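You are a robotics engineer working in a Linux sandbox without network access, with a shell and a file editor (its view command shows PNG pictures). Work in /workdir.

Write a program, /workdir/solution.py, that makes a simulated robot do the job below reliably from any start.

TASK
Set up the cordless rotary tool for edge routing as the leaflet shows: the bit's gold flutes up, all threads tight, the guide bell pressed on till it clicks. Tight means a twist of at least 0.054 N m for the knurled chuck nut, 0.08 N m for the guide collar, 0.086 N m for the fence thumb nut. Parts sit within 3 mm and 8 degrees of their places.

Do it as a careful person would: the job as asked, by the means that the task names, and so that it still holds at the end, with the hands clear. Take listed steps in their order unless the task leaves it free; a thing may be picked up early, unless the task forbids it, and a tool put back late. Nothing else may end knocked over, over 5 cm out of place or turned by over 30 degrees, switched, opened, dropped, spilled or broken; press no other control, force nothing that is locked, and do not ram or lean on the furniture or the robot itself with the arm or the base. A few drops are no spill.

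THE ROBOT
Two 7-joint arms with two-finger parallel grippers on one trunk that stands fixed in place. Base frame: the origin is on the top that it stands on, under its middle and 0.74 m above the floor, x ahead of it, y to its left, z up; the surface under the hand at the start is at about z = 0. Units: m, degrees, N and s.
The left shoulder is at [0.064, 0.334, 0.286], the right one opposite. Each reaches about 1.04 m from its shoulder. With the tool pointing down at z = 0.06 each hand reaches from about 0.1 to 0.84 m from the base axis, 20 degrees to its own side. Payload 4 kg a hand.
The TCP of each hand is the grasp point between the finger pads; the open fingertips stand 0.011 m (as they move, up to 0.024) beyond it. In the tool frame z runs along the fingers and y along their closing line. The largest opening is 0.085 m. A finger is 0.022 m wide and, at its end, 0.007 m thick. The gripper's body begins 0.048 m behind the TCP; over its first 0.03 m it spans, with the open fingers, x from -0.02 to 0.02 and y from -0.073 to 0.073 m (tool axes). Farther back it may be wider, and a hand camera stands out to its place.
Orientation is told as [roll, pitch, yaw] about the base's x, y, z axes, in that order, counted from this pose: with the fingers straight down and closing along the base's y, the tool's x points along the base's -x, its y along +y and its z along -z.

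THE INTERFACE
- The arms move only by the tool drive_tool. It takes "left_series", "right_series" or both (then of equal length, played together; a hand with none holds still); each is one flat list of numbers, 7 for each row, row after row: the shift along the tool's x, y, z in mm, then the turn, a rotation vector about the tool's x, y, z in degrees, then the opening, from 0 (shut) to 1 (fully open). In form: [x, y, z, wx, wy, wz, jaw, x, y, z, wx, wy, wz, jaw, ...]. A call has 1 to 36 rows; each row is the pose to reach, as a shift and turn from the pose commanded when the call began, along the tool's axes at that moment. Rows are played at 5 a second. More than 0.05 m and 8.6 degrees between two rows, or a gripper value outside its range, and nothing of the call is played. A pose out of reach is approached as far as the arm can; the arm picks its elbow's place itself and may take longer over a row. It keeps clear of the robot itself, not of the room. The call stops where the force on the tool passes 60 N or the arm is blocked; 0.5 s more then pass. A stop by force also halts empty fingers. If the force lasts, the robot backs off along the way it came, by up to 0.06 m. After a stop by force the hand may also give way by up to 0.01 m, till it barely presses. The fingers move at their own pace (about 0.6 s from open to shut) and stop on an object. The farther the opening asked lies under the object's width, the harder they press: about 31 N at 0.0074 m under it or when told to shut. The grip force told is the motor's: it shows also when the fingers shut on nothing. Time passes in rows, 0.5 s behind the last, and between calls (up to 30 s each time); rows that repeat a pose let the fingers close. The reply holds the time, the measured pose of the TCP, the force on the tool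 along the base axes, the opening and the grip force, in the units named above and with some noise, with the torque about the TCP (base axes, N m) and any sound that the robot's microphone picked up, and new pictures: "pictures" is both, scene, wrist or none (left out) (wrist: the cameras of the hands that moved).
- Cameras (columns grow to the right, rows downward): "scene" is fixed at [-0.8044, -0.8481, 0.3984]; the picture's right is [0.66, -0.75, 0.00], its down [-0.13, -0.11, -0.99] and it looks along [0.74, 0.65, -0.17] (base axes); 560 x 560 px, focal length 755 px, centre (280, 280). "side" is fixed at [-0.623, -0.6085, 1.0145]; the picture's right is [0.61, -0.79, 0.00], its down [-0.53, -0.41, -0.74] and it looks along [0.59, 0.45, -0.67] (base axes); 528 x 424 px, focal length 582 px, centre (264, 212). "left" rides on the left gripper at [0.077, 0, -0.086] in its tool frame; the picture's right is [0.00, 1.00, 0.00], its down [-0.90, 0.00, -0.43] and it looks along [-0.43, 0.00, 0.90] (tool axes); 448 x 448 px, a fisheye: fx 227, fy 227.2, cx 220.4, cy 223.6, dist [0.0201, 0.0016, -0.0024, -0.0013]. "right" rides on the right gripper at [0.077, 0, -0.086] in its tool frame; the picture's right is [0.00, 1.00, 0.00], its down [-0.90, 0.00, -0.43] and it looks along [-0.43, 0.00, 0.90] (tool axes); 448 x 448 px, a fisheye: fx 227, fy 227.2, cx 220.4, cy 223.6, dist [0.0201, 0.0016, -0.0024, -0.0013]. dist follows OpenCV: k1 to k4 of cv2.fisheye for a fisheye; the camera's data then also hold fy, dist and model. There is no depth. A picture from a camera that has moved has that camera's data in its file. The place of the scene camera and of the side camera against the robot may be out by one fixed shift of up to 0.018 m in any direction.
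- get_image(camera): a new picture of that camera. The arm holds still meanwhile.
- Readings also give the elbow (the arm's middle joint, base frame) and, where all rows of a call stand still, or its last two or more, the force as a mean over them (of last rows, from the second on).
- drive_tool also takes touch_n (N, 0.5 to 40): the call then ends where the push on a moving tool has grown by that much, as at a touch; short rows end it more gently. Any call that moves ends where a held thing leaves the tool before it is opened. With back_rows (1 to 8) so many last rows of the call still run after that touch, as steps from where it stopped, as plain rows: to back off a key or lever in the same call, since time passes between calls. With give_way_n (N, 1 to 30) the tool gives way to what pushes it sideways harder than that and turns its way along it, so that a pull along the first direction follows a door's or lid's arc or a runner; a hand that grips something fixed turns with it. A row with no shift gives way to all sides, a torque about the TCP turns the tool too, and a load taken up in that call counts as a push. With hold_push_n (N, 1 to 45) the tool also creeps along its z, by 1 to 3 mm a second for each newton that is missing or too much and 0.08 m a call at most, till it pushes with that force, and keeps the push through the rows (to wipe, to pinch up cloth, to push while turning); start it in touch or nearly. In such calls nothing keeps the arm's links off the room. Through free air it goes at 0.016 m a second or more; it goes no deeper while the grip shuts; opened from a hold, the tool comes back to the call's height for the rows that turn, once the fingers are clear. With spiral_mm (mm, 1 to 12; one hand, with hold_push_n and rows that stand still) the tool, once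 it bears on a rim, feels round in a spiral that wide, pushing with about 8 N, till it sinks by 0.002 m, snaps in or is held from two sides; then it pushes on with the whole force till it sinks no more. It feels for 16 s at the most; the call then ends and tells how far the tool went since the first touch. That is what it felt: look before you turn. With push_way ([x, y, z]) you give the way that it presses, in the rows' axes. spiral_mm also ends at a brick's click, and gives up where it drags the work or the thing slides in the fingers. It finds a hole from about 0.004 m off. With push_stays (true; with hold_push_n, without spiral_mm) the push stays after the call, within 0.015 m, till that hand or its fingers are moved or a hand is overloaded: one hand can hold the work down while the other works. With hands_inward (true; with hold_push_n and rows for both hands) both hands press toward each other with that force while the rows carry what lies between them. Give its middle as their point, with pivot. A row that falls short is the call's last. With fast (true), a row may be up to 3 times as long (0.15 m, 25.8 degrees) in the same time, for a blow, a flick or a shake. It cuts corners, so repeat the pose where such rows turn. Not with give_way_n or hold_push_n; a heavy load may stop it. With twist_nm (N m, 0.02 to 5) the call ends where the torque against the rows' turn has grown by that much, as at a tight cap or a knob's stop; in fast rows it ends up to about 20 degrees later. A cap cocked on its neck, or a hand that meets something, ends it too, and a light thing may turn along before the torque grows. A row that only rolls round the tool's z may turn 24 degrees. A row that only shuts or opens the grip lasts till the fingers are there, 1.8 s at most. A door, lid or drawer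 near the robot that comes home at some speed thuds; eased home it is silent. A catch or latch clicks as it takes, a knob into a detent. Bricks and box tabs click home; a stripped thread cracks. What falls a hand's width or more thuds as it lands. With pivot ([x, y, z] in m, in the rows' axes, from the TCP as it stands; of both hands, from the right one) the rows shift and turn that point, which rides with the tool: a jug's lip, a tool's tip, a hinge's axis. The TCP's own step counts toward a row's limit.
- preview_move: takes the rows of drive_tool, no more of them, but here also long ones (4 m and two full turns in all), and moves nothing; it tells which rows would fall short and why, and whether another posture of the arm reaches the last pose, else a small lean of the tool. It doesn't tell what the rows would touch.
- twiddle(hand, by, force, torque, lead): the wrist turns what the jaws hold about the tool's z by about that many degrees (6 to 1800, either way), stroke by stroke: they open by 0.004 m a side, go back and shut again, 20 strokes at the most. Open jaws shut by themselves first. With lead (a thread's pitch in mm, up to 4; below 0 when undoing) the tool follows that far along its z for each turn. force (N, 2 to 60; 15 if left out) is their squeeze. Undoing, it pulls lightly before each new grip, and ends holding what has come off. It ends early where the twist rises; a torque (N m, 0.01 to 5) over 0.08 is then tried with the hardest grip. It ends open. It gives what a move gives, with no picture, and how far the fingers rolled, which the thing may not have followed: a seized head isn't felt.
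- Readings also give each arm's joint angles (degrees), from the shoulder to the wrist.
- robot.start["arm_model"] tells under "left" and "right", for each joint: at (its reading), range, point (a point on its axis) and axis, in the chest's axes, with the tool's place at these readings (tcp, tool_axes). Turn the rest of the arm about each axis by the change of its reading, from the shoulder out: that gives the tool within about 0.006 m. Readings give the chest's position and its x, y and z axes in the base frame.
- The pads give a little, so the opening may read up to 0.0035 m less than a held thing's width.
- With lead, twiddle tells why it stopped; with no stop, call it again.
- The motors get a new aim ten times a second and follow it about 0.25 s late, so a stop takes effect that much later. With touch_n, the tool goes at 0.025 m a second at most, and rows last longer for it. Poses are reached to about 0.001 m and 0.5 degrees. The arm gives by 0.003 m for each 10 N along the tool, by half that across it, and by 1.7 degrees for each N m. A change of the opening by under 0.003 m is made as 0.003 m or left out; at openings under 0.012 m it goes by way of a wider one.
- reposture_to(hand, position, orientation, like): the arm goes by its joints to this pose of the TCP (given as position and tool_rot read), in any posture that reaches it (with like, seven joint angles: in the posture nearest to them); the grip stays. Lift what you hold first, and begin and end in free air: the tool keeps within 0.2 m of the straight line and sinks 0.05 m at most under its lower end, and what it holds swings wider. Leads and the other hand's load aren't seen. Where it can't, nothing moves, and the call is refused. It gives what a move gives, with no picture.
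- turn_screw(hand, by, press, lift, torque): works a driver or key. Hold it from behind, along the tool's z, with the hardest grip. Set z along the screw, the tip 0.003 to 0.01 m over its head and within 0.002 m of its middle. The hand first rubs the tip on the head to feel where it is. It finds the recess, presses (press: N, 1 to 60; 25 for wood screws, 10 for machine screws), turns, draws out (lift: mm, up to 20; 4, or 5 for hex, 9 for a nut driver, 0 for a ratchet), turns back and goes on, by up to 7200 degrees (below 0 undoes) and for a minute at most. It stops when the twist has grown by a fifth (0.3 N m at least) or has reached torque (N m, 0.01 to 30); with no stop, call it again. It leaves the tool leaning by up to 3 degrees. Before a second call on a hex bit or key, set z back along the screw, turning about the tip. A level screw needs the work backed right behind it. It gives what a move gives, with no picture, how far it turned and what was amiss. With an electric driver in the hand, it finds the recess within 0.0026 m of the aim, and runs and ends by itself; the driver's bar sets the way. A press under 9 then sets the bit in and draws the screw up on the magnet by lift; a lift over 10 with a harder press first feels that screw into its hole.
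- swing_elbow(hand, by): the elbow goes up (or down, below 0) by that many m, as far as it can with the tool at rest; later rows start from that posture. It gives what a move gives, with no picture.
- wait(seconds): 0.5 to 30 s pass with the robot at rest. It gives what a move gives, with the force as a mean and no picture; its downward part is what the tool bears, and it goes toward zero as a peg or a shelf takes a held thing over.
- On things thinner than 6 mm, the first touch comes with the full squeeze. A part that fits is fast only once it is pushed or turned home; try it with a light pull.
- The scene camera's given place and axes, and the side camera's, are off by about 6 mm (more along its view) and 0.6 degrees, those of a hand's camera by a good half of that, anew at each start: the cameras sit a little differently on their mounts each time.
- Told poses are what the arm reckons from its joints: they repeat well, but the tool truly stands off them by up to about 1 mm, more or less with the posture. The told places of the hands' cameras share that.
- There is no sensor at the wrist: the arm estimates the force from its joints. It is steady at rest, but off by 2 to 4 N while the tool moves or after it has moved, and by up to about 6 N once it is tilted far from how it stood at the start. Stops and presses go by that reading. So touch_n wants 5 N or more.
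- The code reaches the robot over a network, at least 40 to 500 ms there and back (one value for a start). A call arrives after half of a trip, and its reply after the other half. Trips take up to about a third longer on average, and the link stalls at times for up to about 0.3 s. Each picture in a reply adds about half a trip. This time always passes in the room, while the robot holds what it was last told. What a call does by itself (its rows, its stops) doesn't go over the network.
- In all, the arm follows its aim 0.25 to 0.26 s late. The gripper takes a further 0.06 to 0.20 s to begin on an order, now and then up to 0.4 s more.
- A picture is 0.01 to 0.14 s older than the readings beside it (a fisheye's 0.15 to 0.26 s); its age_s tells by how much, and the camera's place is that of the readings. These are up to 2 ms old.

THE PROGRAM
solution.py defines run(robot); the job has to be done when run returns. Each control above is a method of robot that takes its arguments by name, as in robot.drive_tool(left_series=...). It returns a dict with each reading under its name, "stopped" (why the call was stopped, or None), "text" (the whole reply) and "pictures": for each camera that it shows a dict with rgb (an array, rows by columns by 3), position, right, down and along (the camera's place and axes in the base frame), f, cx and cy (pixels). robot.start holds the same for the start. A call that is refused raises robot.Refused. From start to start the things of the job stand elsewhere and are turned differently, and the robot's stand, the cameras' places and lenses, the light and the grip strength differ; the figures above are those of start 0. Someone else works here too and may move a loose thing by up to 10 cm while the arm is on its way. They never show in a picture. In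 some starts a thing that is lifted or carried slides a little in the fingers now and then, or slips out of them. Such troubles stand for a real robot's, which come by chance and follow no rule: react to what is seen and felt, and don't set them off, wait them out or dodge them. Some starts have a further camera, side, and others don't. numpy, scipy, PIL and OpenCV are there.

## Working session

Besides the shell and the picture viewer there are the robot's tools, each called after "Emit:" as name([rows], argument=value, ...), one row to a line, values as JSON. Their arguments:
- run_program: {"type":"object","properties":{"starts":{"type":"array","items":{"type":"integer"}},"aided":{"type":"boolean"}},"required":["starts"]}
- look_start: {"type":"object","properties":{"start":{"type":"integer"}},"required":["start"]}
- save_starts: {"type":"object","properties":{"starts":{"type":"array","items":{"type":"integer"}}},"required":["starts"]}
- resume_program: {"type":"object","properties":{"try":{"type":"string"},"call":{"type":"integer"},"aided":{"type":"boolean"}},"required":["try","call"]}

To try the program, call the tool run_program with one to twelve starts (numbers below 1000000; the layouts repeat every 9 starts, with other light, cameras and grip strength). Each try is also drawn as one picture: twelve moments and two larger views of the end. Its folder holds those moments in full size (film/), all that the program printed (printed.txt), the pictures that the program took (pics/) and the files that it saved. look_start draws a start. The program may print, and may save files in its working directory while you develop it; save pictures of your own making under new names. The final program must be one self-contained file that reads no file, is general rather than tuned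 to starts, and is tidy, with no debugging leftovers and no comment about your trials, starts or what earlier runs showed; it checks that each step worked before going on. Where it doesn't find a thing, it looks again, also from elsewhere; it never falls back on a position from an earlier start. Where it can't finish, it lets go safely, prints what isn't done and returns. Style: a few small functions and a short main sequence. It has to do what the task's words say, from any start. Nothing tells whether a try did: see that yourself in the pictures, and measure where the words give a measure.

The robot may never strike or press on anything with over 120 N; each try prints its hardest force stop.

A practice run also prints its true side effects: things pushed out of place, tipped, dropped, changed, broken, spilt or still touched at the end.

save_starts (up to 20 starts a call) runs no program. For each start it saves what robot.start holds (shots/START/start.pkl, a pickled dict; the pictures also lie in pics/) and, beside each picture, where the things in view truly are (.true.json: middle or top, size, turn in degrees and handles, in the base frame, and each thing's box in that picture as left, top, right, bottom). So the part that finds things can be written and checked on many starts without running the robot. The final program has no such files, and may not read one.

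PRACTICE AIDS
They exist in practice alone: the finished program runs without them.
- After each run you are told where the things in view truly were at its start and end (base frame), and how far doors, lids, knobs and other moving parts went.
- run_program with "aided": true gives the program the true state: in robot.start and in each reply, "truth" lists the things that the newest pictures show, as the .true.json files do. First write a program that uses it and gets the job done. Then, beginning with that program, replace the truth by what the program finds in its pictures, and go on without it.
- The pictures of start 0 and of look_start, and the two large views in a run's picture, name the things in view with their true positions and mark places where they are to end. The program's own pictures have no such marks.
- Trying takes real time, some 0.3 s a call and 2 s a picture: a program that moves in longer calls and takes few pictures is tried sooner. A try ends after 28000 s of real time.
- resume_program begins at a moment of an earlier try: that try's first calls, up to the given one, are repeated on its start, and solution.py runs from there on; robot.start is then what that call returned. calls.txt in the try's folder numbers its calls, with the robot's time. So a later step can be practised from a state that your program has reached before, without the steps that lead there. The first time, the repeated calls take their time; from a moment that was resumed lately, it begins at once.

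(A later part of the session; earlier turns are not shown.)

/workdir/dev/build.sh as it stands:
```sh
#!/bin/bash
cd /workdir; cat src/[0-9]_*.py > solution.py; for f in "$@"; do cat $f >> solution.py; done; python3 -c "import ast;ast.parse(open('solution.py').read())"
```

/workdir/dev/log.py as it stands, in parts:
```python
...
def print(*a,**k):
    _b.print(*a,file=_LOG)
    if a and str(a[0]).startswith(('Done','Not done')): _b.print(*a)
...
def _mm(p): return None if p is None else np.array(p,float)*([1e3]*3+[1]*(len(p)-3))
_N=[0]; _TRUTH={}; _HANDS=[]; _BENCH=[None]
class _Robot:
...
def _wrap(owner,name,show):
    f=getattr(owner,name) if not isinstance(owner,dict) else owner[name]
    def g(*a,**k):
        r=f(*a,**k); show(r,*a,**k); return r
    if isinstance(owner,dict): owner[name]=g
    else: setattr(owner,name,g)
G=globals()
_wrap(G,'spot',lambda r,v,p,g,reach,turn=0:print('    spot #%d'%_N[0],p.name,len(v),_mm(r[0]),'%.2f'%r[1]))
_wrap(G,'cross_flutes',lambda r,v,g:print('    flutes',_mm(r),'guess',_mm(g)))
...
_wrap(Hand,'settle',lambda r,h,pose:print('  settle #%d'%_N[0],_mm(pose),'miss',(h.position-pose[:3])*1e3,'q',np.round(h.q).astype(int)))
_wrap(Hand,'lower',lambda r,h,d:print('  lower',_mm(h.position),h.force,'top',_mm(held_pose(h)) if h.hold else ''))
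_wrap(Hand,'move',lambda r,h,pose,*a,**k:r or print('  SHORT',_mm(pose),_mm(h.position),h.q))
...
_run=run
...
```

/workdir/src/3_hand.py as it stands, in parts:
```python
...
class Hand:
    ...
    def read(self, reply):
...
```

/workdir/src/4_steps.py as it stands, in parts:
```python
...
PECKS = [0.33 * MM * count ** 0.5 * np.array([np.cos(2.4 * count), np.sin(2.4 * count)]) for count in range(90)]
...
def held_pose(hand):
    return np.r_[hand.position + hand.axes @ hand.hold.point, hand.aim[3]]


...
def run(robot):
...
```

```bash
cd /workdir && sed -n 1,330p src/4_steps.py
```

```text
# ---------------------------------------------------------------- finding and measuring

SURVEYS = {  # pairs of hand poses from which the top is searched, the likeliest first
    "right": [[(0.19, 0.06, TRAVEL_Z, 180), (0.19, 0.18, TRAVEL_Z, 180)],
              [(0.18, 0.10, TRAVEL_Z, 90), (0.08, 0.10, TRAVEL_Z, 120)],
              [(0.20, -0.04, TRAVEL_Z, 200), (0.20, 0.04, TRAVEL_Z, 130)]],
    "left": [[(0.09, -0.13, TRAVEL_Z, -90), (0.20, -0.13, TRAVEL_Z, -90)],
             [(0.08, -0.15, TRAVEL_Z, -170), (0.16, -0.20, TRAVEL_Z, -170)],
             [(0.22, -0.22, TRAVEL_Z, -60), (0.26, -0.27, TRAVEL_Z, -90)]]}


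def look_from(hand, stations):
    views = []
    for station in stations:
        hand.move(station)
        views.append(hand.look())
    return views


def survey(hand, stations):
    hand.travel(stations[0])
    return look_from(hand, stations)


def spot_standing(views, part, levels, heading, turn=180, allowed=None):
    """The best pose for a part that stands on one of the levels anywhere in a survey, and its score."""
    x, y, _ = np.mean([view.position for view in views], axis=0)
    return max((spot(views, part, np.r_[x, y, level + part.height, heading], 0.24, turn, allowed) for level in levels),
               key=lambda find: find[1])


def find_fixture(hand, part, surveys, heading, turn):
    """A fixture's rough pose, and the views that showed it."""
    for stations in surveys:
        views = survey(hand, stations)
        pose, score = spot_standing(views, part, [0.0], heading, turn)
        if score >= part.least:
            return pose, views
    raise Unfinished(f"the {part.name} is nowhere to be seen")


def look_closely(hand, bench, place):
    """Two views from low over a place, with the hand on whichever side has room; none if it has no room."""
    for height, turn in product((0.1, 0.15, 0.2), (0, 45, -45, 90, -90, 135, -135, 180)):
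        beside = shifted(np.r_[place[:2], height, wrapped(hand.facing + turn, hand.ahead), 0], x=-0.05)
        looks = [shifted(beside, turn=by) for by in (-35, 35)]
        route = bench.approach(hand, looks, looks[-1], FULL_OPENING)
        if route:
            hand.follow(route)
            return look_from(hand, looks)
    return []


def find_fallen(hand, bench, part, views):
    """The shape and pose of a part that has fallen over, or None."""
    for place in suspects(views, part, bench.is_open) if part in FALLEN else ():
        close = look_closely(hand, bench, place)
        found = close and sight_fallen(close, part, place)
        if found:
            return found
    return None


def find_part(hand, bench, part, attempt):
    """A loose part's shape and pose, standing or fallen, and the survey that showed it."""
    surveys, levels = SURVEYS[hand.side], [0.0]
    if part in (COLLET, BIT, CHUCK_NUT):
        over = placed(bench.rack, 0.13)
        surveys = [[placed(shifted(over, x=x), heading=hand.facing) for x in (0.045, -0.025)]] + surveys
        levels = {COLLET: [RACK.height + MM, 0.0], BIT: [RACK.height], CHUCK_NUT: [RACK.height, 0.0]}[part]
    for stations in surveys[attempt // 2:] + surveys[:attempt // 2]:
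        views = survey(hand, stations)
        allowed = bench.is_on_rack if part is BIT else bench.is_open
        pose, score = spot_standing(views, part, levels, hand.facing, allowed=allowed)
        doubtful = score < part.least + (0.15 if attempt else 0)
        found = doubtful and find_fallen(hand, bench, part, views)
        if found or score >= part.least:
            return *(found or (part, pose)), views
    raise Unfinished(f"the {part.name} is nowhere to be seen")


def measure(hand, part, guess, stations, reach=8 * MM, slack=0.7 * MM):
    """A part's exact pose, from close looks at it."""
    views = look_from(hand, stations)
    if part is BIT:
        pose = cross_flutes(views, guess)
    else:
        sightings = [(view, sight(view, part, guess, reach)) for view in views]
        sightings = [sighting for sighting in sightings if sighting[1] is not None]
        pose = hand.triangulate(part, sightings, guess, slack) if len(sightings) >= min(2, len(views)) else None
    if pose is None:
        raise Unfinished(f"the {part.name} is not where it should be")
    return pose


def calibrate(hand, part, guess, height):
    """Measures a round face on the tool from five sides, which also shows how the camera sits."""
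    above = placed(guess, height, hand.facing)
    stations = [shifted(above, y=0.06 * hand.sign, z=0.05)] + [shifted(above, turn=turn) for turn in (-45, 0, 45)]
    stations.append(shifted(above, z=0.06))
    hand.travel(stations[0])
    return measure(hand, part, guess, stations, reach=14 * MM, slack=0.3 * MM)


def inspect(hand, part, guess, slack=2 * MM):
    """The pose of a part on the tool, which must be close to its place."""
    above = placed(guess, max(guess[2] + 0.035, 0.23), hand.facing)
    hand.rise(above[2])
    hand.grip(FULL_OPENING)
    for turns in ((-35, 35), (15, -50)):
        try:
            pose = measure(hand, part, guess, [shifted(above, turn=turn) for turn in turns], reach=4 * MM, slack=slack)
        except Unfinished:
            continue
        if np.linalg.norm(pose[:3] - guess[:3]) < 2.5 * MM and abs(pose[3] - guess[3]) < 6:
            return pose
    raise Unfinished(f"the {part.name} does not sit in its place")


# ---------------------------------------------------------------- keeping clear

class Bench:
    """The fixtures, and rounded boxes round all that the hands must stay clear of."""

    def __init__(self, shaft, rack, leaflet):
        self.shaft, self.rack = shaft, rack
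        self.boxes, self.holders = [], []
        foot, origin = placed(shaft, z=0), np.zeros(4)
        self.add(foot, (0, 0, 23), (43, 43, 23))                  # the stand
        self.add(foot, (0, 0, 120), (0, 0, 60), 25)               # the tool
        self.add(leaflet, (100, 0, 150), (100, 212, 150), 3, leaflet[4])
        self.add(origin, (550, 0, 500), (100, 1000, 500))         # the window
        self.add(origin, (0, 0, 15), (0, 0, 15), 52)              # the trunk's foot, its plate and its pole
        self.add(origin, (30, 0, 75), (40, 32, 18))
        self.add(origin, (0, 0, 180), (0, 0, 90), 22)
        for side in (-1, 1):                                      # the arms' feet
            self.add(origin, (60, 332 * side, 150), (0, 0, 150), 52)

    def add(self, pose, middle, half_size, rounding=0, tilt=0):
        axes = spin(pose[3], tilt)
        self.boxes.append((pose[:3] + axes @ middle * MM, axes, np.multiply(half_size, MM), rounding * MM))

    def distance(self, points):
        return np.min([np.linalg.norm(np.maximum(np.abs((points - middle) @ axes) - half_size, 0), axis=-1) - rounding
                       for middle, axes, half_size, rounding in self.boxes], axis=0)

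    def is_open(self, points):
        """Whether a loose part could be at each point: not in a fixture, nor in one of the rack's emptied holders."""
        beside = [np.linalg.norm(points[..., :2] - holder[:2], axis=-1) > 7 * MM for holder in self.holders]
        return np.all([self.distance(points) > 3 * MM, *beside], axis=0)

    def is_on_rack(self, points):
        return (np.abs((points - self.rack[:3]) @ spin(self.rack[3]))[..., :2] < (0.085, 0.02)).all(axis=-1)

    def clearance(self, hand, path, jaw=None):
        poses = np.vstack([path[-1], *(np.linspace(a, b, 10) for a, b in zip(path, path[1:]))])
        spheres = np.vstack([hand.bulk(pose, jaw) for pose in poses])
        return (self.distance(spheres[:, :3]) - spheres[:, 3]).min()

    def approach(self, hand, path, grip, jaw):
        """A clear route to the start of a path that ends over a grip pose, or None."""
        if all(hand.can_turn_to(pose[3]) for pose in path) and self.clearance(hand, [path[-1], grip], jaw) > 4 * MM:
            for route in hand.routes(path[0]):
                if (self.clearance(hand, route[-2:] + path, hand.jaw) > 4 * MM
                        and hand.can_follow(route + path + [grip], jaw)):
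                    return route
        return None


def crowding(hand, clutter, pose):
    """The most clutter under any piece of the hand that comes low enough to meet a loose part."""
    return max((clutter.under(sphere, np.linspace(-0.02, 0.02, 9))
                for sphere in hand.bulk(pose) if sphere[2] - sphere[3] < 0.075), default=0)


def tip_depth(lean):
    """How far the fingertips' lower corners reach below the TCP."""
    return FINGER_LENGTH * np.cos(np.radians(lean)) + FINGER_WIDTH / 2 * abs(np.sin(np.radians(lean)))


def tilt_along(pose, heading):
    """How far a part is tipped toward a heading."""
    return with_lean(pose)[4] * np.cos(np.radians(heading - pose[3]))


def righting_lean(tilt):
    """The lean for gripping a tipped part, so that the hand stays off the top when it has stood it up, too."""
    return tilt / 2 - 10


def grip_pose(part, pose, heading, lean):
    """Where the hand stands to grip a part. The fingertips reach as low as the top and the part's foot let them."""
    if part.tilt:
        axes = spin(*pose[3:])
        tcp = axes @ [part.ahead, part.aside, part.reach]
        tcp[2] = max(tcp[2], tip_depth(lean) - part.lies)
        lowest = tcp @ axes[:, 2] + part.height - tip_depth(lean - tilt_along(pose, heading))
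        return np.r_[pose[:3] + tcp + axes[:, 2] * max(part.floor - lowest, 0), heading, lean]
    edge = np.copysign(FINGER_WIDTH / 2, lean)
    spot_held = placed(shifted(pose, x=part.ahead, z=part.reach - FINGER_LENGTH), heading=heading)
    corner = shifted(spot_held, x=edge * np.cos(np.radians(2 * lean)))
    return np.r_[corner[:3] - tool_axes([*corner, lean]) @ [edge, 0, FINGER_LENGTH], heading, lean]


def grip_choices(hand, bench, part, pose, clutter):
    """The poses in which a part can be gripped: one that rights it, then upright before leaning; the freest first."""
    pads = (part.width / 2 + np.arange(5, 15, 3) * MM) * [[-1], [1]]

    def cost(grip):
        room = bench.clearance(hand, [backed_off(grip, 0.12), grip], part.width + 0.01)
        return (4 * clutter.under(placed(pose, heading=grip[3]), np.arange(-12, 13, 4) * MM, pads.ravel())
                + clutter.under(grip, np.arange(50, 101, 10) * MM, np.arange(-40, 41, 10) * MM)
                + 60 * max(0.03 - room, 0) + abs(grip[3] - hand.facing) / 180)

    def headings(turns):
        turned = [wrapped(pose[3] + turn, hand.ahead) for turn in turns]
        return [heading for heading in turned
                if hand.can_turn_to(heading) and (part.turns or abs(heading - hand.facing) <= 135)]

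    if part.tilt and pose[2] == part.lies:
        grips = [grip_pose(part, pose, way, righting_lean(tilt_along(pose, way))) for way in headings((0, 180))]
        yield from sorted((grip for grip in grips if crowding(hand, clutter, grip) < 0.2), key=cost)
    for leans in ((0,), (15, -15), (25, -25), (35, -35)):
        step = 15 if not part.turns else 180 if part.tilt else 90 if part is FENCE and leans[0] else 360
        ways = product(headings(range(0, 360, step)), leans)
        yield from sorted((grip_pose(part, pose, *way) for way in ways), key=cost)[:8]


def look_choices(part, hover):
    """Poses through which the hand may come to hover over a part, looking at it."""
    if part.tilt:
        yield [hover * [1, 1, 1, 1, 0]]
    elif not hover[4]:
        for turns in ((-35, 35), (60, 0), (-60, 0)):
            yield [shifted(hover, turn=turn) for turn in turns]
    yield [hover]


def plan_grip(hand, bench, part, pose, clutter):
    """The pose for gripping a part, the poses from which the hand looks at it first, and the route there."""
    for grip in grip_choices(hand, bench, part, pose, clutter):
        hover = backed_off(grip, max(HOVER_Z, grip[2] + 0.035))
        for looks in look_choices(part, hover):
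            route = bench.approach(hand, [*looks, hover], grip, part.width + 0.01)
            if route:
                return grip, looks, route
    raise Unfinished(f"the {part.name} stands where the hand cannot get at it")


# ---------------------------------------------------------------- picking up and putting in

PECKS = [0.33 * MM * count ** 0.5 * np.array([np.cos(2.4 * count), np.sin(2.4 * count)]) for count in range(90)]


@dataclass
class Hold:
    """A part in the hand."""
    part: Part
    origin: np.ndarray    # where it was, with the hand's heading and its tilt toward that
    point: np.ndarray     # the part's own origin, in the tool's axes
    lean: float           # of the hand when the part is upright

    def hand_at(self, pose):
        """The hand's pose that puts the part at a pose."""
        lean = self.lean + with_lean(pose)[4]
        return np.r_[pose[:3] - tool_axes([*pose[:4], lean]) @ self.point, pose[3], lean]

    def can_stand(self):
        return -56 < self.lean < 36


def held_pose(hand):
    return np.r_[hand.position + hand.axes @ hand.hold.point, hand.aim[3]]


def hold_at(hand, part, pose, origin):
    """The hold on a part that has a pose between the fingers, which centre it."""
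    x, y, z = hand.axes.T @ (pose[:3] - hand.position)
    point = np.array([x, np.copysign(part.aside, y) if part.tilt else 0, z])
    return Hold(part, origin, point, hand.aim[4] - tilt_along(pose, hand.aim[3]))


def fits_grip(hand, part):
    return 0.75 * part.width - 1.5 * MM < hand.width < part.width + 2.5 * MM


def shows_at(view, part, pose):
    """Whether a part is still at a pose. One view does not tell it for the bit, nor for a fallen part."""
    if part is BIT or part.tilt:
        return True
    seen = sight(view, part, pose, 4 * MM)
    return seen is not None and apart(seen, pose) < 3.5 * MM


def check_hold(hand):
    """Makes sure of the held part, and allows for a flat one that has slid or tipped between the fingers."""
    part, view, pose = hand.hold.part, hand.look(), held_pose(hand)
    if hand.width < 0.4 * part.width:
        hand.hold = None
        raise Unfinished(f"the {part.name} slipped out of the fingers")
    seen = sight_held(view, part, pose) if part in (BELL, FENCE) else None
    if not (fits_grip(hand, part) and (seen is not None or shows_at(view, part, pose))):
        raise Unfinished(f"the {part.name} has slid in the fingers")
    if seen is not None and (np.linalg.norm(seen[:3] - pose[:3]) > 3.5 * MM or abs(seen[4]) > 2.5):
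        hand.hold = hold_at(hand, part, seen, hand.hold.origin)


def close_on(hand, part, grip):
    """Shuts the fingers at a grip pose and returns the width that they hold."""
    hand.grip(part.width + 0.01)
    hand.settle(grip)
    hand.grip(0)
    return hand.width


def reach_round(hand, part, pose, grip):
    """Brings the open fingers down round a part and returns their pose. Round a fallen one they feel for the top."""
    hand.go(backed_off(grip, hand.aim[2]))
    hand.grip(part.width + 0.01)
    hand.go(backed_off(grip, max(pose[2] + 0.033, grip[2] + 0.015)))
    if not shows_at(hand.look(), part, pose):
        raise Unfinished(f"the {part.name} has been moved")
    hand.ease(shifted(grip, z=-2 * MM) if part.tilt else grip)
    if hand.position[2] > grip[2] + (6 if part.tilt else 2.5) * MM:
        raise Unfinished(f"something is in the way beside the {part.name}")
    return placed(grip, z=hand.position[2]) if part.tilt else grip
```

```bash
cd /workdir && sed -n 330,600p src/4_steps.py; cat dev/exp.py dev/sum.py
```

```text
def take(hand, part, pose, heading, lean):
    """Closes the fingers on a part that the hand hovers over."""
    grip = reach_round(hand, part, pose, grip_pose(part, pose, heading, lean))
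    width = close_on(hand, part, grip)
    if part is COLLET:  # its short head holds best by two flats, where the grip is narrowest
        if close_on(hand, part, grip_pose(part, pose, heading + 22.5, lean)) > width:
            close_on(hand, part, grip)
    if not fits_grip(hand, part):
        hand.grip(part.width + 0.01)
        raise Unfinished(f"the fingers missed the {part.name}")
    hand.hold = hold_at(hand, part, pose, np.r_[pose[:3], hand.aim[3], tilt_along(pose, hand.aim[3])])


def carry(hand, bench, above):
    """Carries the held part low across the top, and lifts it only beside the tool."""
    over = np.r_[above[:3], hand.aim[3:]]
    for low in np.linspace(placed(over, z=hand.aim[2]), hand.aim, 25):
        route = [low, placed(low, z=above[2]), over, placed(over, heading=above[3]), above]
        if (apart(low, bench.shaft) > 0.08 + hand.hold.part.width
                and bench.clearance(hand, [hand.aim, *route[:2]], hand.width) > 8 * MM
                and hand.can_follow(route, hand.jaw)):
            return hand.follow(route)
    hand.travel(above)


def seating_heading(hand, bench, goal):
    """The heading for seating a round part: the usual one, unless the hand leans and needs another side."""
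    if not hand.hold.lean:
        return hand.facing
    paths = [[hand.hold.hand_at(placed(goal, goal[2] + rise, heading)) for rise in (0.05, 0)]
             for heading in hand.ahead + np.arange(-150, 151, 15)]
    for path in sorted(paths, key=lambda path: abs(path[0][3] - hand.facing)):
        upright = path[0] * [1, 1, 1, 1, 0]
        if bench.clearance(hand, path) > 0.015 and hand.can_follow([upright, *path], hand.jaw):
            return path[0][3]
    raise Unfinished(f"the leaning hand cannot bring the {hand.hold.part.name} to the tool")


def seat(hand, bench, part, goal, entry):
    """Lowers the held part from entry above its goal until it rests there, feeling round where it catches."""
    goal = shifted(goal, z=hand.hold.part.height - part.height)
    if not part.turns:
        goal = placed(goal, heading=seating_heading(hand, bench, goal))
    unseen_slide = 16 * MM if part is BIT else 0
    height = entry + unseen_slide + 4 * MM
    carry(hand, bench, hand.hold.hand_at(shifted(goal, z=height + 0.012)))
    check_hold(hand)
    for x, y in np.multiply(PECKS if hand.hold.lean else PECKS[:32], 1 + part.width / 0.04):
        hand.settle(hand.hold.hand_at(shifted(goal, x, y, height)))
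        hand.lower(height + 4 * MM)
        short = held_pose(hand)[2] - goal[2]
        if short < max(1.8 * MM, 0.3 * min(entry, 0.02), unseen_slide):
            return
        height = short + 3 * MM
        hand.go(shifted(hand.aim, z=3 * MM))
    raise Unfinished(f"the {part.name} will not go in")


def let_go(hand):
    hand.grip(hand.width + 0.01)
    hand.hold = None


def put_back(hand):
    """Sets the held part down where it was, however it hangs in the fingers."""
    above = hand.hold.hand_at(shifted(hand.hold.origin, z=0.03))
    if apart(above, hand.aim) > 5 * MM:
        hand.travel(above)
    hand.settle(above)
    hand.lower(0.034)
    let_go(hand)


def free_place(hand, bench, clutter):
    """A pose on the bare top for the held part, with a clear way there and room to grip it anew.

    A fallen part stands upright there, or lies so that the next grip can right it.
    """
    hold = hand.hold
    tilt = 0 if hold.can_stand() else hold.origin[4]
    patch, steps = np.linspace(-1, 1, 11) * (hold.part.width / 2 + 0.022), np.arange(-0.2, 0.21, 0.02)
    headings = hand.ahead + np.arange(-150, 151, 20) if hold.part.tilt else [hold.origin[3]]
    choices = []
    for x, y in product(steps, steps):
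        spot_at = placed(hold.origin + [x, y, 0, 0, 0], z=hold.part.lies if tilt else hold.part.height)
        if 0.29 < apart(spot_at, hand.shoulder) < 0.68 and bench.distance(spot_at[:3] + [0, 0, 0.05]) > 0.08:
            on_the_way = [clutter.under(point, patch) for point in np.linspace(hold.origin, spot_at, 12)]
            cost = 10 * on_the_way[-1] + np.hypot(x, y) * (1 + (5 if hold.part.tilt else 50) * np.mean(on_the_way))
            choices += [(cost, np.r_[spot_at[:3], heading, tilt]) for heading in headings]
    for _, place in sorted(choices, key=lambda choice: choice[0]):
        path = [hand.aim, hold.hand_at(place)]
        if hold.part.tilt:
            lifted = placed(path[1], z=hand.aim[2])
            path[1:1] = [lifted * [1, 1, 1, 1, 0], lifted]
            if tilt:
                path.append(np.r_[path[-1][:4], righting_lean(tilt)])
            if max(crowding(hand, clutter, pose) for pose in path[3:]) > 0.15:
                continue
        if bench.clearance(hand, path, hand.width + 0.01) > 2 * MM and hand.can_follow(path[1:], hand.jaw):
            return place
    raise Unfinished(f"there is no room to set the {hold.part.name} down")


def set_aside(hand, bench, clutter):
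    """Takes the held part to a free place. A standing one, held only by a corner, goes just above the top."""
    hand.go(shifted(hand.aim, z=0.06 if hand.hold.part.tilt else 5 * MM), stride=0.015)
    place = free_place(hand, bench, clutter)
    above = placed(hand.hold.hand_at(place), z=hand.aim[2])
    if hand.hold.part.tilt:
        hand.go(above * [1, 1, 1, 1, 0])
    hand.go(above, stride=0.015)
    hand.lower(held_pose(hand)[2] - place[2] + 4 * MM)
    let_go(hand)
    hand.rise(HOVER_Z + 0.02)
    hand.go(hand.aim * [1, 1, 1, 1, 0])


def pick(hand, bench, part, attempt):
    """Finds a part and lifts it. One that has fallen or stands in a tight corner is first stood up in the open."""
    for _ in range(4):
        hand.rise(0.12)
        hand.grip(FULL_OPENING)
        shape, guess, views = find_part(hand, bench, part, attempt)
        clutter = Clutter(views, guess)
        grip, looks, route = plan_grip(hand, bench, shape, guess, clutter)
        hand.follow(route)
        pose = guess if shape.tilt else measure(hand, part, guess, looks)
        take(hand, shape, pose, grip[3] + part.turns * wrapped(pose[3] - guess[3]), grip[4])
        if shape is part and not grip[4]:
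            hand.go(shifted(hand.aim, z=0.03), stride=0.005)
            return check_hold(hand)
        if part is BIT and hand.hold.can_stand():  # it cannot stand by itself
            hand.go(shifted(hand.aim, z=0.1), stride=0.015)
            return hand.go(hand.aim * [1, 1, 1, 1, 0])
        set_aside(hand, bench, clutter)
    raise Unfinished(f"the {part.name} cannot be taken upright")


def bring(hand, bench, part, goal, entry):
    """Fetches a part, seats it at its goal and lets go."""
    for attempt in range(8):
        try:
            pick(hand, bench, part, attempt)
            seat(hand, bench, part, goal, entry)
            if hand.hold.part in (COLLET, BIT):
                bench.holders.append(hand.hold.origin)
            return let_go(hand)
        except Unfinished as trouble:
            print(f"Trying again: {trouble}.")
            if hand.hold:
                put_back(hand)
    raise Unfinished(f"the {part.name} could not be put in its place")


# ---------------------------------------------------------------- the steps

def find_tool(hand):
    """Finds the tool in its stand and the rack of small parts."""
    surveys = [[(0.19, -0.08, TRAVEL_Z, 180), (0.19, 0.05, TRAVEL_Z, 180)]] + SURVEYS[hand.side]
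    stand, _ = find_fixture(hand, STAND, surveys, -90, turn=45)
    rack, views = find_fixture(hand, RACK, SURVEYS[hand.side], stand[3], turn=90)
    leaflet, _ = spot(views, LEAFLET, np.r_[rack[0] + 0.06, rack[1], 0, 0, 27], 0.1, turn=15)
    shaft = calibrate(hand, SHAFT, placed(stand, z=SHAFT.height), SHAFT.height + 0.03)
    return Bench(shaft, rack, leaflet)


def drop_in(hand, bench, part, goal, entry, shown=None):
    """Sets a part in its place, lets go, and returns its pose there."""
    bring(hand, bench, part, goal, entry)
    return inspect(hand, shown or part, goal)


def screw_on(hand, bench, part, goal, entry, travel, lead, torque, shown=None):
    """Sets a part on its thread and screws it down by travel to its goal, until a second try finds it tight too."""
    bring(hand, bench, part, shifted(goal, z=travel), entry)
    turned = 0
    for _ in range(8):
        hand.go(placed(goal, goal[2] + part.reach + max(travel - turned / 360 * lead * MM, 0), hand.aim[3]))
        rolled, tight = hand.twiddle(720, torque, lead)
        if tight and rolled < 15:
            return inspect(hand, shown or part, goal)
        turned += rolled
    raise Unfinished(f"the {part.name} does not come tight")


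def press_on_bell(hand, bench, goal):
    """Sets the bell on the collar and presses its ring down with both fingertips until it clicks."""
    hand.sounds.clear()
    bring(hand, bench, BELL, shifted(goal, z=MM), 0.06)
    hand.rise(goal[2] + 0.03)
    hand.grip(0.041)
    hand.settle(shifted(goal, z=0.028))
    for _ in range(20):
        if re.search("snap|click", " ".join(hand.sounds)):
            bench.add(goal, (14, 0, 5), (43, 30, 20))
            return inspect(hand, BELL, goal)
        if hand.push > 52:
            break
        hand.move(shifted(hand.aim, z=-2 * MM))
    raise Unfinished("the bell does not click")


def take_places(left, right):
    """Draws both hands back from the window, parks the left arm and readies the right."""
    left.move(np.r_[left.aim[0], 0.16, 0.42, left.aim[3]])
    right.move(np.r_[0.25, right.aim[1], 0.45, right.aim[3]])
    left.go([0.23, 0.16, 0.42, -130])
    left.make_ready()
    left.park()
    right.go(np.r_[0.25, right.aim[1], 0.45, right.aim[3]])
    right.make_ready()


def change_arms(left, right):
    right.rise(0.35)
    right.go([0.23, -0.16, 0.42, 130])
    right.park()
    left.go([0.06, 0.57, 0.42, 0])
    left.make_ready()


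def assemble(left, right):
    """Does the leaflet's steps; yields each one's name before it begins."""
    yield "finding the tool"
    take_places(left, right)
    bench = find_tool(right)
    shaft = bench.shaft
    yield "collet"
    collet = drop_in(right, bench, COLLET, shifted(shaft, z=8 * MM), entry=12 * MM)
    yield "bit"
    tip = drop_in(right, bench, BIT, placed(collet, shaft[2] + 45 * MM), entry=21 * MM)
    yield "chuck nut"
    nut = screw_on(right, bench, CHUCK_NUT, placed((tip + shaft) / 2, shaft[2] + 13 * MM), entry=52 * MM,
                   travel=2.2 * MM, lead=0.8, torque=0.1, shown=CHUCK_TOP)
    yield "guide collar"
    screw_on(right, bench, COLLAR, placed(nut, shaft[2] + 7.5 * MM), entry=67 * MM,
             travel=3.5 * MM, lead=2, torque=0.15)
    yield "guide bell"
    change_arms(left, right)
    nut = calibrate(left, CHUCK_TOP, placed(nut, shaft[2] + 13 * MM), shaft[2] + 0.065)
    bell = press_on_bell(left, bench, shifted(nut, z=26.5 * MM))
    yield "fence"
    drop_in(left, bench, FENCE, shifted(bell, x=32 * MM, z=10 * MM), entry=19 * MM, shown=FENCE_TOP)
    for name, y in (("first thumb nut", 20 * MM), ("second thumb nut", -20 * MM)):
        yield name
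        screw_on(left, bench, THUMB_NUT, shifted(bell, 45 * MM, y, 24 * MM), entry=6 * MM,
                 travel=3.6 * MM, lead=0.7, torque=0.15)


def withdraw(hand):
    """Sets down what the hand may still hold, and lifts it clear."""
    try:
        if hand.hold:
            put_back(hand)
        hand.rise(0.35)
    except (Unfinished, hand.robot.Refused) as trouble:
        print(f"The {hand.side} hand stays where it is: {trouble}.")


def run(robot):
    left, right = Hand(robot, "left"), Hand(robot, "right")
    step = None
    try:
        for step in assemble(left, right):
            print(f"Step: {step}")
        print("Done: the tool is set up for edge routing.")
    except (Unfinished, robot.Refused) as trouble:
        print(f"Not done: {step}, and the steps after it ({trouble}).")
    for hand in (left, right):
        withdraw(hand)

def run(robot):
    import traceback
    robot=_Robot(robot)
    left, right = Hand(robot, "left"), Hand(robot, "right")
    rng=np.random.default_rng(int(abs(robot.start['pictures']['left']['f'])*1000))
    def shot(h):
        h.read(robot.wait(seconds=0.5))
        r=robot.get_image(camera=h.side); t=r['truth']; t=t.get('things',t) if isinstance(t,dict) else t
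        return r['pictures'][h.side],t
    def tour(h,stations):
        h.travel(stations[0]); out=[shot(h)]
        for s in stations[1:]:
            h.move(s); out.append(shot(h))
        return out
    def trial(h,bench,part,goal_z):
        h.rise(0.12); h.grip(FULL_OPENING)
        before=tour(h,SURVEYS[h.side][0])
        pick(h,bench,part,0)
        origin=h.hold.origin
        above=h.hold.hand_at(placed(bench.shaft,goal_z,h.facing))
        routes=[]; follow=h.follow
        h.follow=lambda r:routes.append(r)
        carry(h,bench,above); del h.follow
        route=routes[0]; k=rng.choice([0,0,1,2]); f=rng.uniform(0.2,1)*(0.6 if k==2 else 1)
        h.follow(route[:k]); nxt=with_lean(placed(route[k],heading=wrapped(route[k][3],h.ahead))); h.go(h.aim+f*(nxt-h.aim))
        at=held_pose(h)
        h.grip(h.width+0.006); h.hold=None
        h.read(robot.wait(seconds=2))
        h.rise(0.14); h.grip(FULL_OPENING)
        after=tour(h,SURVEYS[h.side][0])
        ts=[t for s in after for t in s[1] if part.name in t['name']]
        old=[t['centre'] for s in before for t in s[1] if part.name in t['name']]
        ts=[t for t in ts if min(np.linalg.norm(np.subtract(t['centre'],o)) for o in old)>0.002]
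        close=[]
        _b.print('DROP',part.name,'leg',k,'from',_mm(at),'->',ts and (_mm(ts[0]['centre']),ts[0]['yaw'],ts[0]['tilt']))
        if ts:
            c=np.array(ts[0]['centre'])
            for z in (0.11,0.2,0.25):
                st=[np.r_[c[:2],z,h.facing+d,0] for d in (-35,35)]
                if bench.clearance([backed_off(st[0],0.29)]+st,0.085)>0.006 and h.can_follow([backed_off(st[0],0.29)]+st,0.085):
                    close=tour(h,st); break
        _pk.dump(dict(part=part.name,at=at,origin=origin,before=before,after=after,close=close,truth=ts and ts[0],mount=h.mount,bench=bench.__dict__),open('drop_%s.pkl'%part.name.split()[-1][:3].replace('nut','nut'+h.side[0]).replace('col',part.name[-6:]),'wb'))
    try:
        take_places(left,right); bench=find_tool(right)
        for part,z in ((COLLET,0.203),(BIT,0.265),(CHUCK_NUT,0.25),(COLLAR,0.26)):
            try: trial(right,bench,part,z)
            except Unfinished as e:
                _b.print('FAIL',part.name,e)
                if right.hold: put_back(right)
        change_arms(left,right)
        calibrate(left,SHAFT,bench.shaft,bench.shaft[2]+0.05)
        for part,z in ((THUMB_NUT,0.255),(FENCE,0.25),(BELL,0.285)):
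            try: trial(left,bench,part,z)
            except Unfinished as e:
                _b.print('FAIL',part.name,e)
                if left.hold: put_back(left)
    except Exception: _b.print(traceback.format_exc()[-900:])
import sys,glob,re
for d in sorted(glob.glob('runs/%s_start*'%sys.argv[1]),key=lambda d:int(d.split('start')[1])):
    print('===',d, 'layout',int(d.split('start')[1])%9)
    for l in open(d+'/log.txt'):
        if re.search(r"Trying|Not done|thud|crack|ELBOW|SHORT|blocked|stays where|free place|Traceback|force passed",l) or ('left the tool' in l and ' w 0.04' not in l): print('  ',l.strip()[:int(sys.argv[2]) if len(sys.argv)>2 else 170])
```

```bash
cd /workdir && python3 - <<'E'
s=open('dev/log.py').read()
old=[l for l in s.split('\n') if l.startswith("_wrap(G,'spot'")][0]
new='''_wrap(G,'spot_standing',lambda r,v,p,*a,**k:print('    spot #%d'%_N[0],p.name,len(v),_mm(r[0]),'%.2f'%r[1]))
_wrap(G,'sight',lambda r,v,p,*a,**k:r is not None or print('    not sighted #%d'%_N[0],p.name))
_wrap(G,'sight_held',lambda r,v,p,g:print('    sight_held #%d'%_N[0],p.name,_mm(r),'expected',_mm(g)))
_wrap(G,'suspects',lambda r,v,p,a:print('    suspects #%d'%_N[0],p.name,[_mm(x) for x in r]))
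_wrap(G,'sight_fallen',lambda r,v,p,a:print('    sight_fallen #%d'%_N[0],p.name,_mm(a),r and (r[0].tilt,r[0].aside,_mm(r[1]))))
_wrap(G,'hold_at',lambda r,*a:print('    hold',r.part.name,r.part.tilt,r.point*1e3,'lean',r.lean))
_wrap(G,'seating_heading',lambda r,*a:print('    seating heading',r))
_wrap(Hand,'ease',lambda r,h,p:print('  ease',_mm(p),_mm(h.position)))'''
s=s.replace(old,new)
s=s.replace("_wrap(Hand,'lower',lambda r,h,d:print('  lower',_mm(h.position),h.force,'top',_mm(held_pose(h)) if h.hold else ''))","_wrap(Hand,'lower',lambda r,h,d:print('  lower',h.force,'top',_mm(held_pose(h)) if h.hold else ''))")
open('dev/log.py','w').write(s)
E
grep -n "lean" src/4_steps.py | head -50; nproc; free -g
```

```text
178:def tip_depth(lean):
180:    return FINGER_LENGTH * np.cos(np.radians(lean)) + FINGER_WIDTH / 2 * abs(np.sin(np.radians(lean)))
185:    return with_lean(pose)[4] * np.cos(np.radians(heading - pose[3]))
188:def righting_lean(tilt):
189:    """The lean for gripping a tipped part, so that the hand stays off the top when it has stood it up, too."""
193:def grip_pose(part, pose, heading, lean):
198:        tcp[2] = max(tcp[2], tip_depth(lean) - part.lies)
199:        lowest = tcp @ axes[:, 2] + part.height - tip_depth(lean - tilt_along(pose, heading))
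200:        return np.r_[pose[:3] + tcp + axes[:, 2] * max(part.floor - lowest, 0), heading, lean]
201:    edge = np.copysign(FINGER_WIDTH / 2, lean)
203:    corner = shifted(spot_held, x=edge * np.cos(np.radians(2 * lean)))
204:    return np.r_[corner[:3] - tool_axes([*corner, lean]) @ [edge, 0, FINGER_LENGTH], heading, lean]
208:    """The poses in which a part can be gripped: one that rights it, then upright before leaning; the freest first."""
223:        grips = [grip_pose(part, pose, way, righting_lean(tilt_along(pose, way))) for way in headings((0, 180))]
225:    for leans in ((0,), (15, -15), (25, -25), (35, -35)):
226:        step = 15 if not part.turns else 180 if part.tilt else 90 if part is FENCE and leans[0] else 360
227:        ways = product(headings(range(0, 360, step)), leans)
263:    lean: float           # of the hand when the part is upright
267:        lean = self.lean + with_lean(pose)[4]
268:        return np.r_[pose[:3] - tool_axes([*pose[:4], lean]) @ self.point, pose[3], lean]
271:        return -56 < self.lean < 36
331:def take(hand, part, pose, heading, lean):
333:    grip = reach_round(hand, part, pose, grip_pose(part, pose, heading, lean))
336:        if close_on(hand, part, grip_pose(part, pose, heading + 22.5, lean)) > width:
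357:    """The heading for seating a round part: the usual one, unless the hand leans and needs another side."""
358:    if not hand.hold.lean:
366:    raise Unfinished(f"the leaning hand cannot bring the {hand.hold.part.name} to the tool")
378:    for x, y in np.multiply(PECKS if hand.hold.lean else PECKS[:32], 1 + part.width / 0.04):
426:                path.append(np.r_[path[-1][:4], righting_lean(tilt)])
2
               total        used        free      shared  buff/cache   available
Mem:               3           0           3           0           0           3
Swap:              0           0           0
```

```bash
cd /workdir && python3 - <<'E'
s=open('src/4_steps.py').read()
s=s.replace('''    def can_stand(self):
        return -56 < self.lean < 36
''','''    def leans(self):
        return abs(self.lean) > 2

    def can_stand(self):
        return -56 < self.lean < 36
''')
s=s.replace("    if not hand.hold.lean:\n","    if not hand.hold.leans():\n")
s=s.replace("PECKS if hand.hold.lean else PECKS[:32]","PECKS if hand.hold.leans() else PECKS[:32]")
open('src/4_steps.py','w').write(s)
E
cat >> dev/log.py <<'E'
E
python3 - <<'E'
s=open('/workdir/dev/log.py').read()
s=s.replace('''def run(robot):
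    _run(_Robot(robot))''','''def run(robot):
    import traceback,resource
    try: _run(_Robot(robot))
    except Exception:
        t=traceback.format_exc(); print(t); _b.print('Traceback',t[-700:])
    print('maxrss MB',resource.getrusage(resource.RUSAGE_SELF).ru_maxrss//1024,'cpu',round(_time.process_time()))''')
open('/workdir/dev/log.py','w').write(s)
E
dev/build.sh dev/log.py; tail -8 solution.py
```

```text
_T0=_time.time()
_run=run
def run(robot):
    import traceback,resource
    try: _run(_Robot(robot))
    except Exception:
        t=traceback.format_exc(); print(t); _b.print('Traceback',t[-700:])
    print('maxrss MB',resource.getrusage(resource.RUSAGE_SELF).ru_maxrss//1024,'cpu',round(_time.process_time()))
```

Emit:
run_program(starts=[45,47], aided=true)

```text
start 45: the program ran to its end; ended at 1393 s after 579 calls; force stops 0; side effects: none; picture: runs/032_start45/film.png
truly, at the start (base frame, m): collet middle [0.155, 0.08, 0.023], turned -90.0 degrees; fluted trimming bit middle [0.155, 0.13, 0.041], turned -90.0 degrees; edge fence middle [0.3, -0.306, 0.009], turned -117.0 degrees; knurled chuck nut middle [0.166, 0.168, 0.023], turned -89.0 degrees; guide collar middle [0.065, 0.132, 0.017], turned -57.0 degrees; guide bell middle [0.162, -0.203, 0.036], turned -87.0 degrees; fence thumb nut middle [0.037, -0.115, 0.007], turned -107.0 degrees; fence thumb nut middle [0.08, -0.207, 0.007], turned -65.0 degrees; edge guide leaflet middle [0.311, 0.076, 0.133], turned -97.0 degrees; cordless rotary tool middle [0.125, -0.05, 0.087], turned -90.0 degrees; sander leaflet middle [0.339, -0.65, 0.133], turned -90.0 degrees
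truly, at the end (base frame, m): edge fence middle [0.126, -0.082, 0.215], turned -89.0 degrees; knurled chuck nut middle [0.125, -0.05, 0.169], turned -108.0 degrees; guide collar middle [0.125, -0.05, 0.158], turned -25.0 degrees; guide bell middle [0.125, -0.064, 0.189], turned -89.0 degrees; fence thumb nut middle [0.106, -0.095, 0.223], turned -83.0 degrees; fence thumb nut middle [0.146, -0.095, 0.223], turned 149.0 degrees; cordless rotary tool middle [0.125, -0.05, 0.087], turned -89.0 degrees; edge guide leaflet middle [0.311, 0.076, 0.133], turned -97.0 degrees; new rubber drum middle [0.145, -0.91, 0.03], turned -90.0 degrees; sander leaflet middle [0.339, -0.65, 0.133], turned -90.0 degrees
Done: the tool is set up for edge routing.

start 47: the program ran to its end; ended at 1373 s after 647 calls; force stops 0; side effects: none; picture: runs/032_start47/film.png
truly, at the start (base frame, m): collet middle [0.155, 0.08, 0.023], turned -90.0 degrees; fluted trimming bit middle [0.155, 0.13, 0.041], turned -90.0 degrees; edge fence middle [0.26, -0.335, 0.009], turned -70.0 degrees; knurled chuck nut middle [0.153, 0.165, 0.023], turned -100.0 degrees; guide collar middle [0.029, 0.106, 0.017], turned -91.0 degrees; guide bell middle [0.272, -0.203, 0.036], turned -94.0 degrees; fence thumb nut middle [0.129, -0.213, 0.007], turned -98.0 degrees; fence thumb nut middle [-0.03, -0.251, 0.007], turned -72.0 degrees; edge guide leaflet middle [0.301, 0.15, 0.133], turned -93.0 degrees; sander leaflet middle [0.339, -0.65, 0.133], turned -90.0 degrees; scrap tray middle [0.115, -0.52, 0.015], turned -90.0 degrees; cordless rotary tool middle [0.125, -0.05, 0.087], turned -90.0 degrees
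truly, at the end (base frame, m): edge fence middle [0.125, -0.082, 0.215], turned -90.0 degrees; knurled chuck nut middle [0.125, -0.05, 0.169], turned -101.0 degrees; guide collar middle [0.125, -0.05, 0.158], turned -17.0 degrees; guide bell middle [0.125, -0.063, 0.189], turned -90.0 degrees; fence thumb nut middle [0.145, -0.095, 0.223], turned -141.0 degrees; fence thumb nut middle [0.105, -0.095, 0.223], turned 29.0 degrees; cordless rotary tool middle [0.125, -0.05, 0.087], turned -90.0 degrees; edge guide leaflet middle [0.301, 0.15, 0.133], turned -93.0 degrees; new rubber drum middle [0.145, -0.91, 0.03], turned -90.0 degrees; sander leaflet middle [0.339, -0.65, 0.133], turned -90.0 degrees
Done: the tool is set up for edge routing.
```

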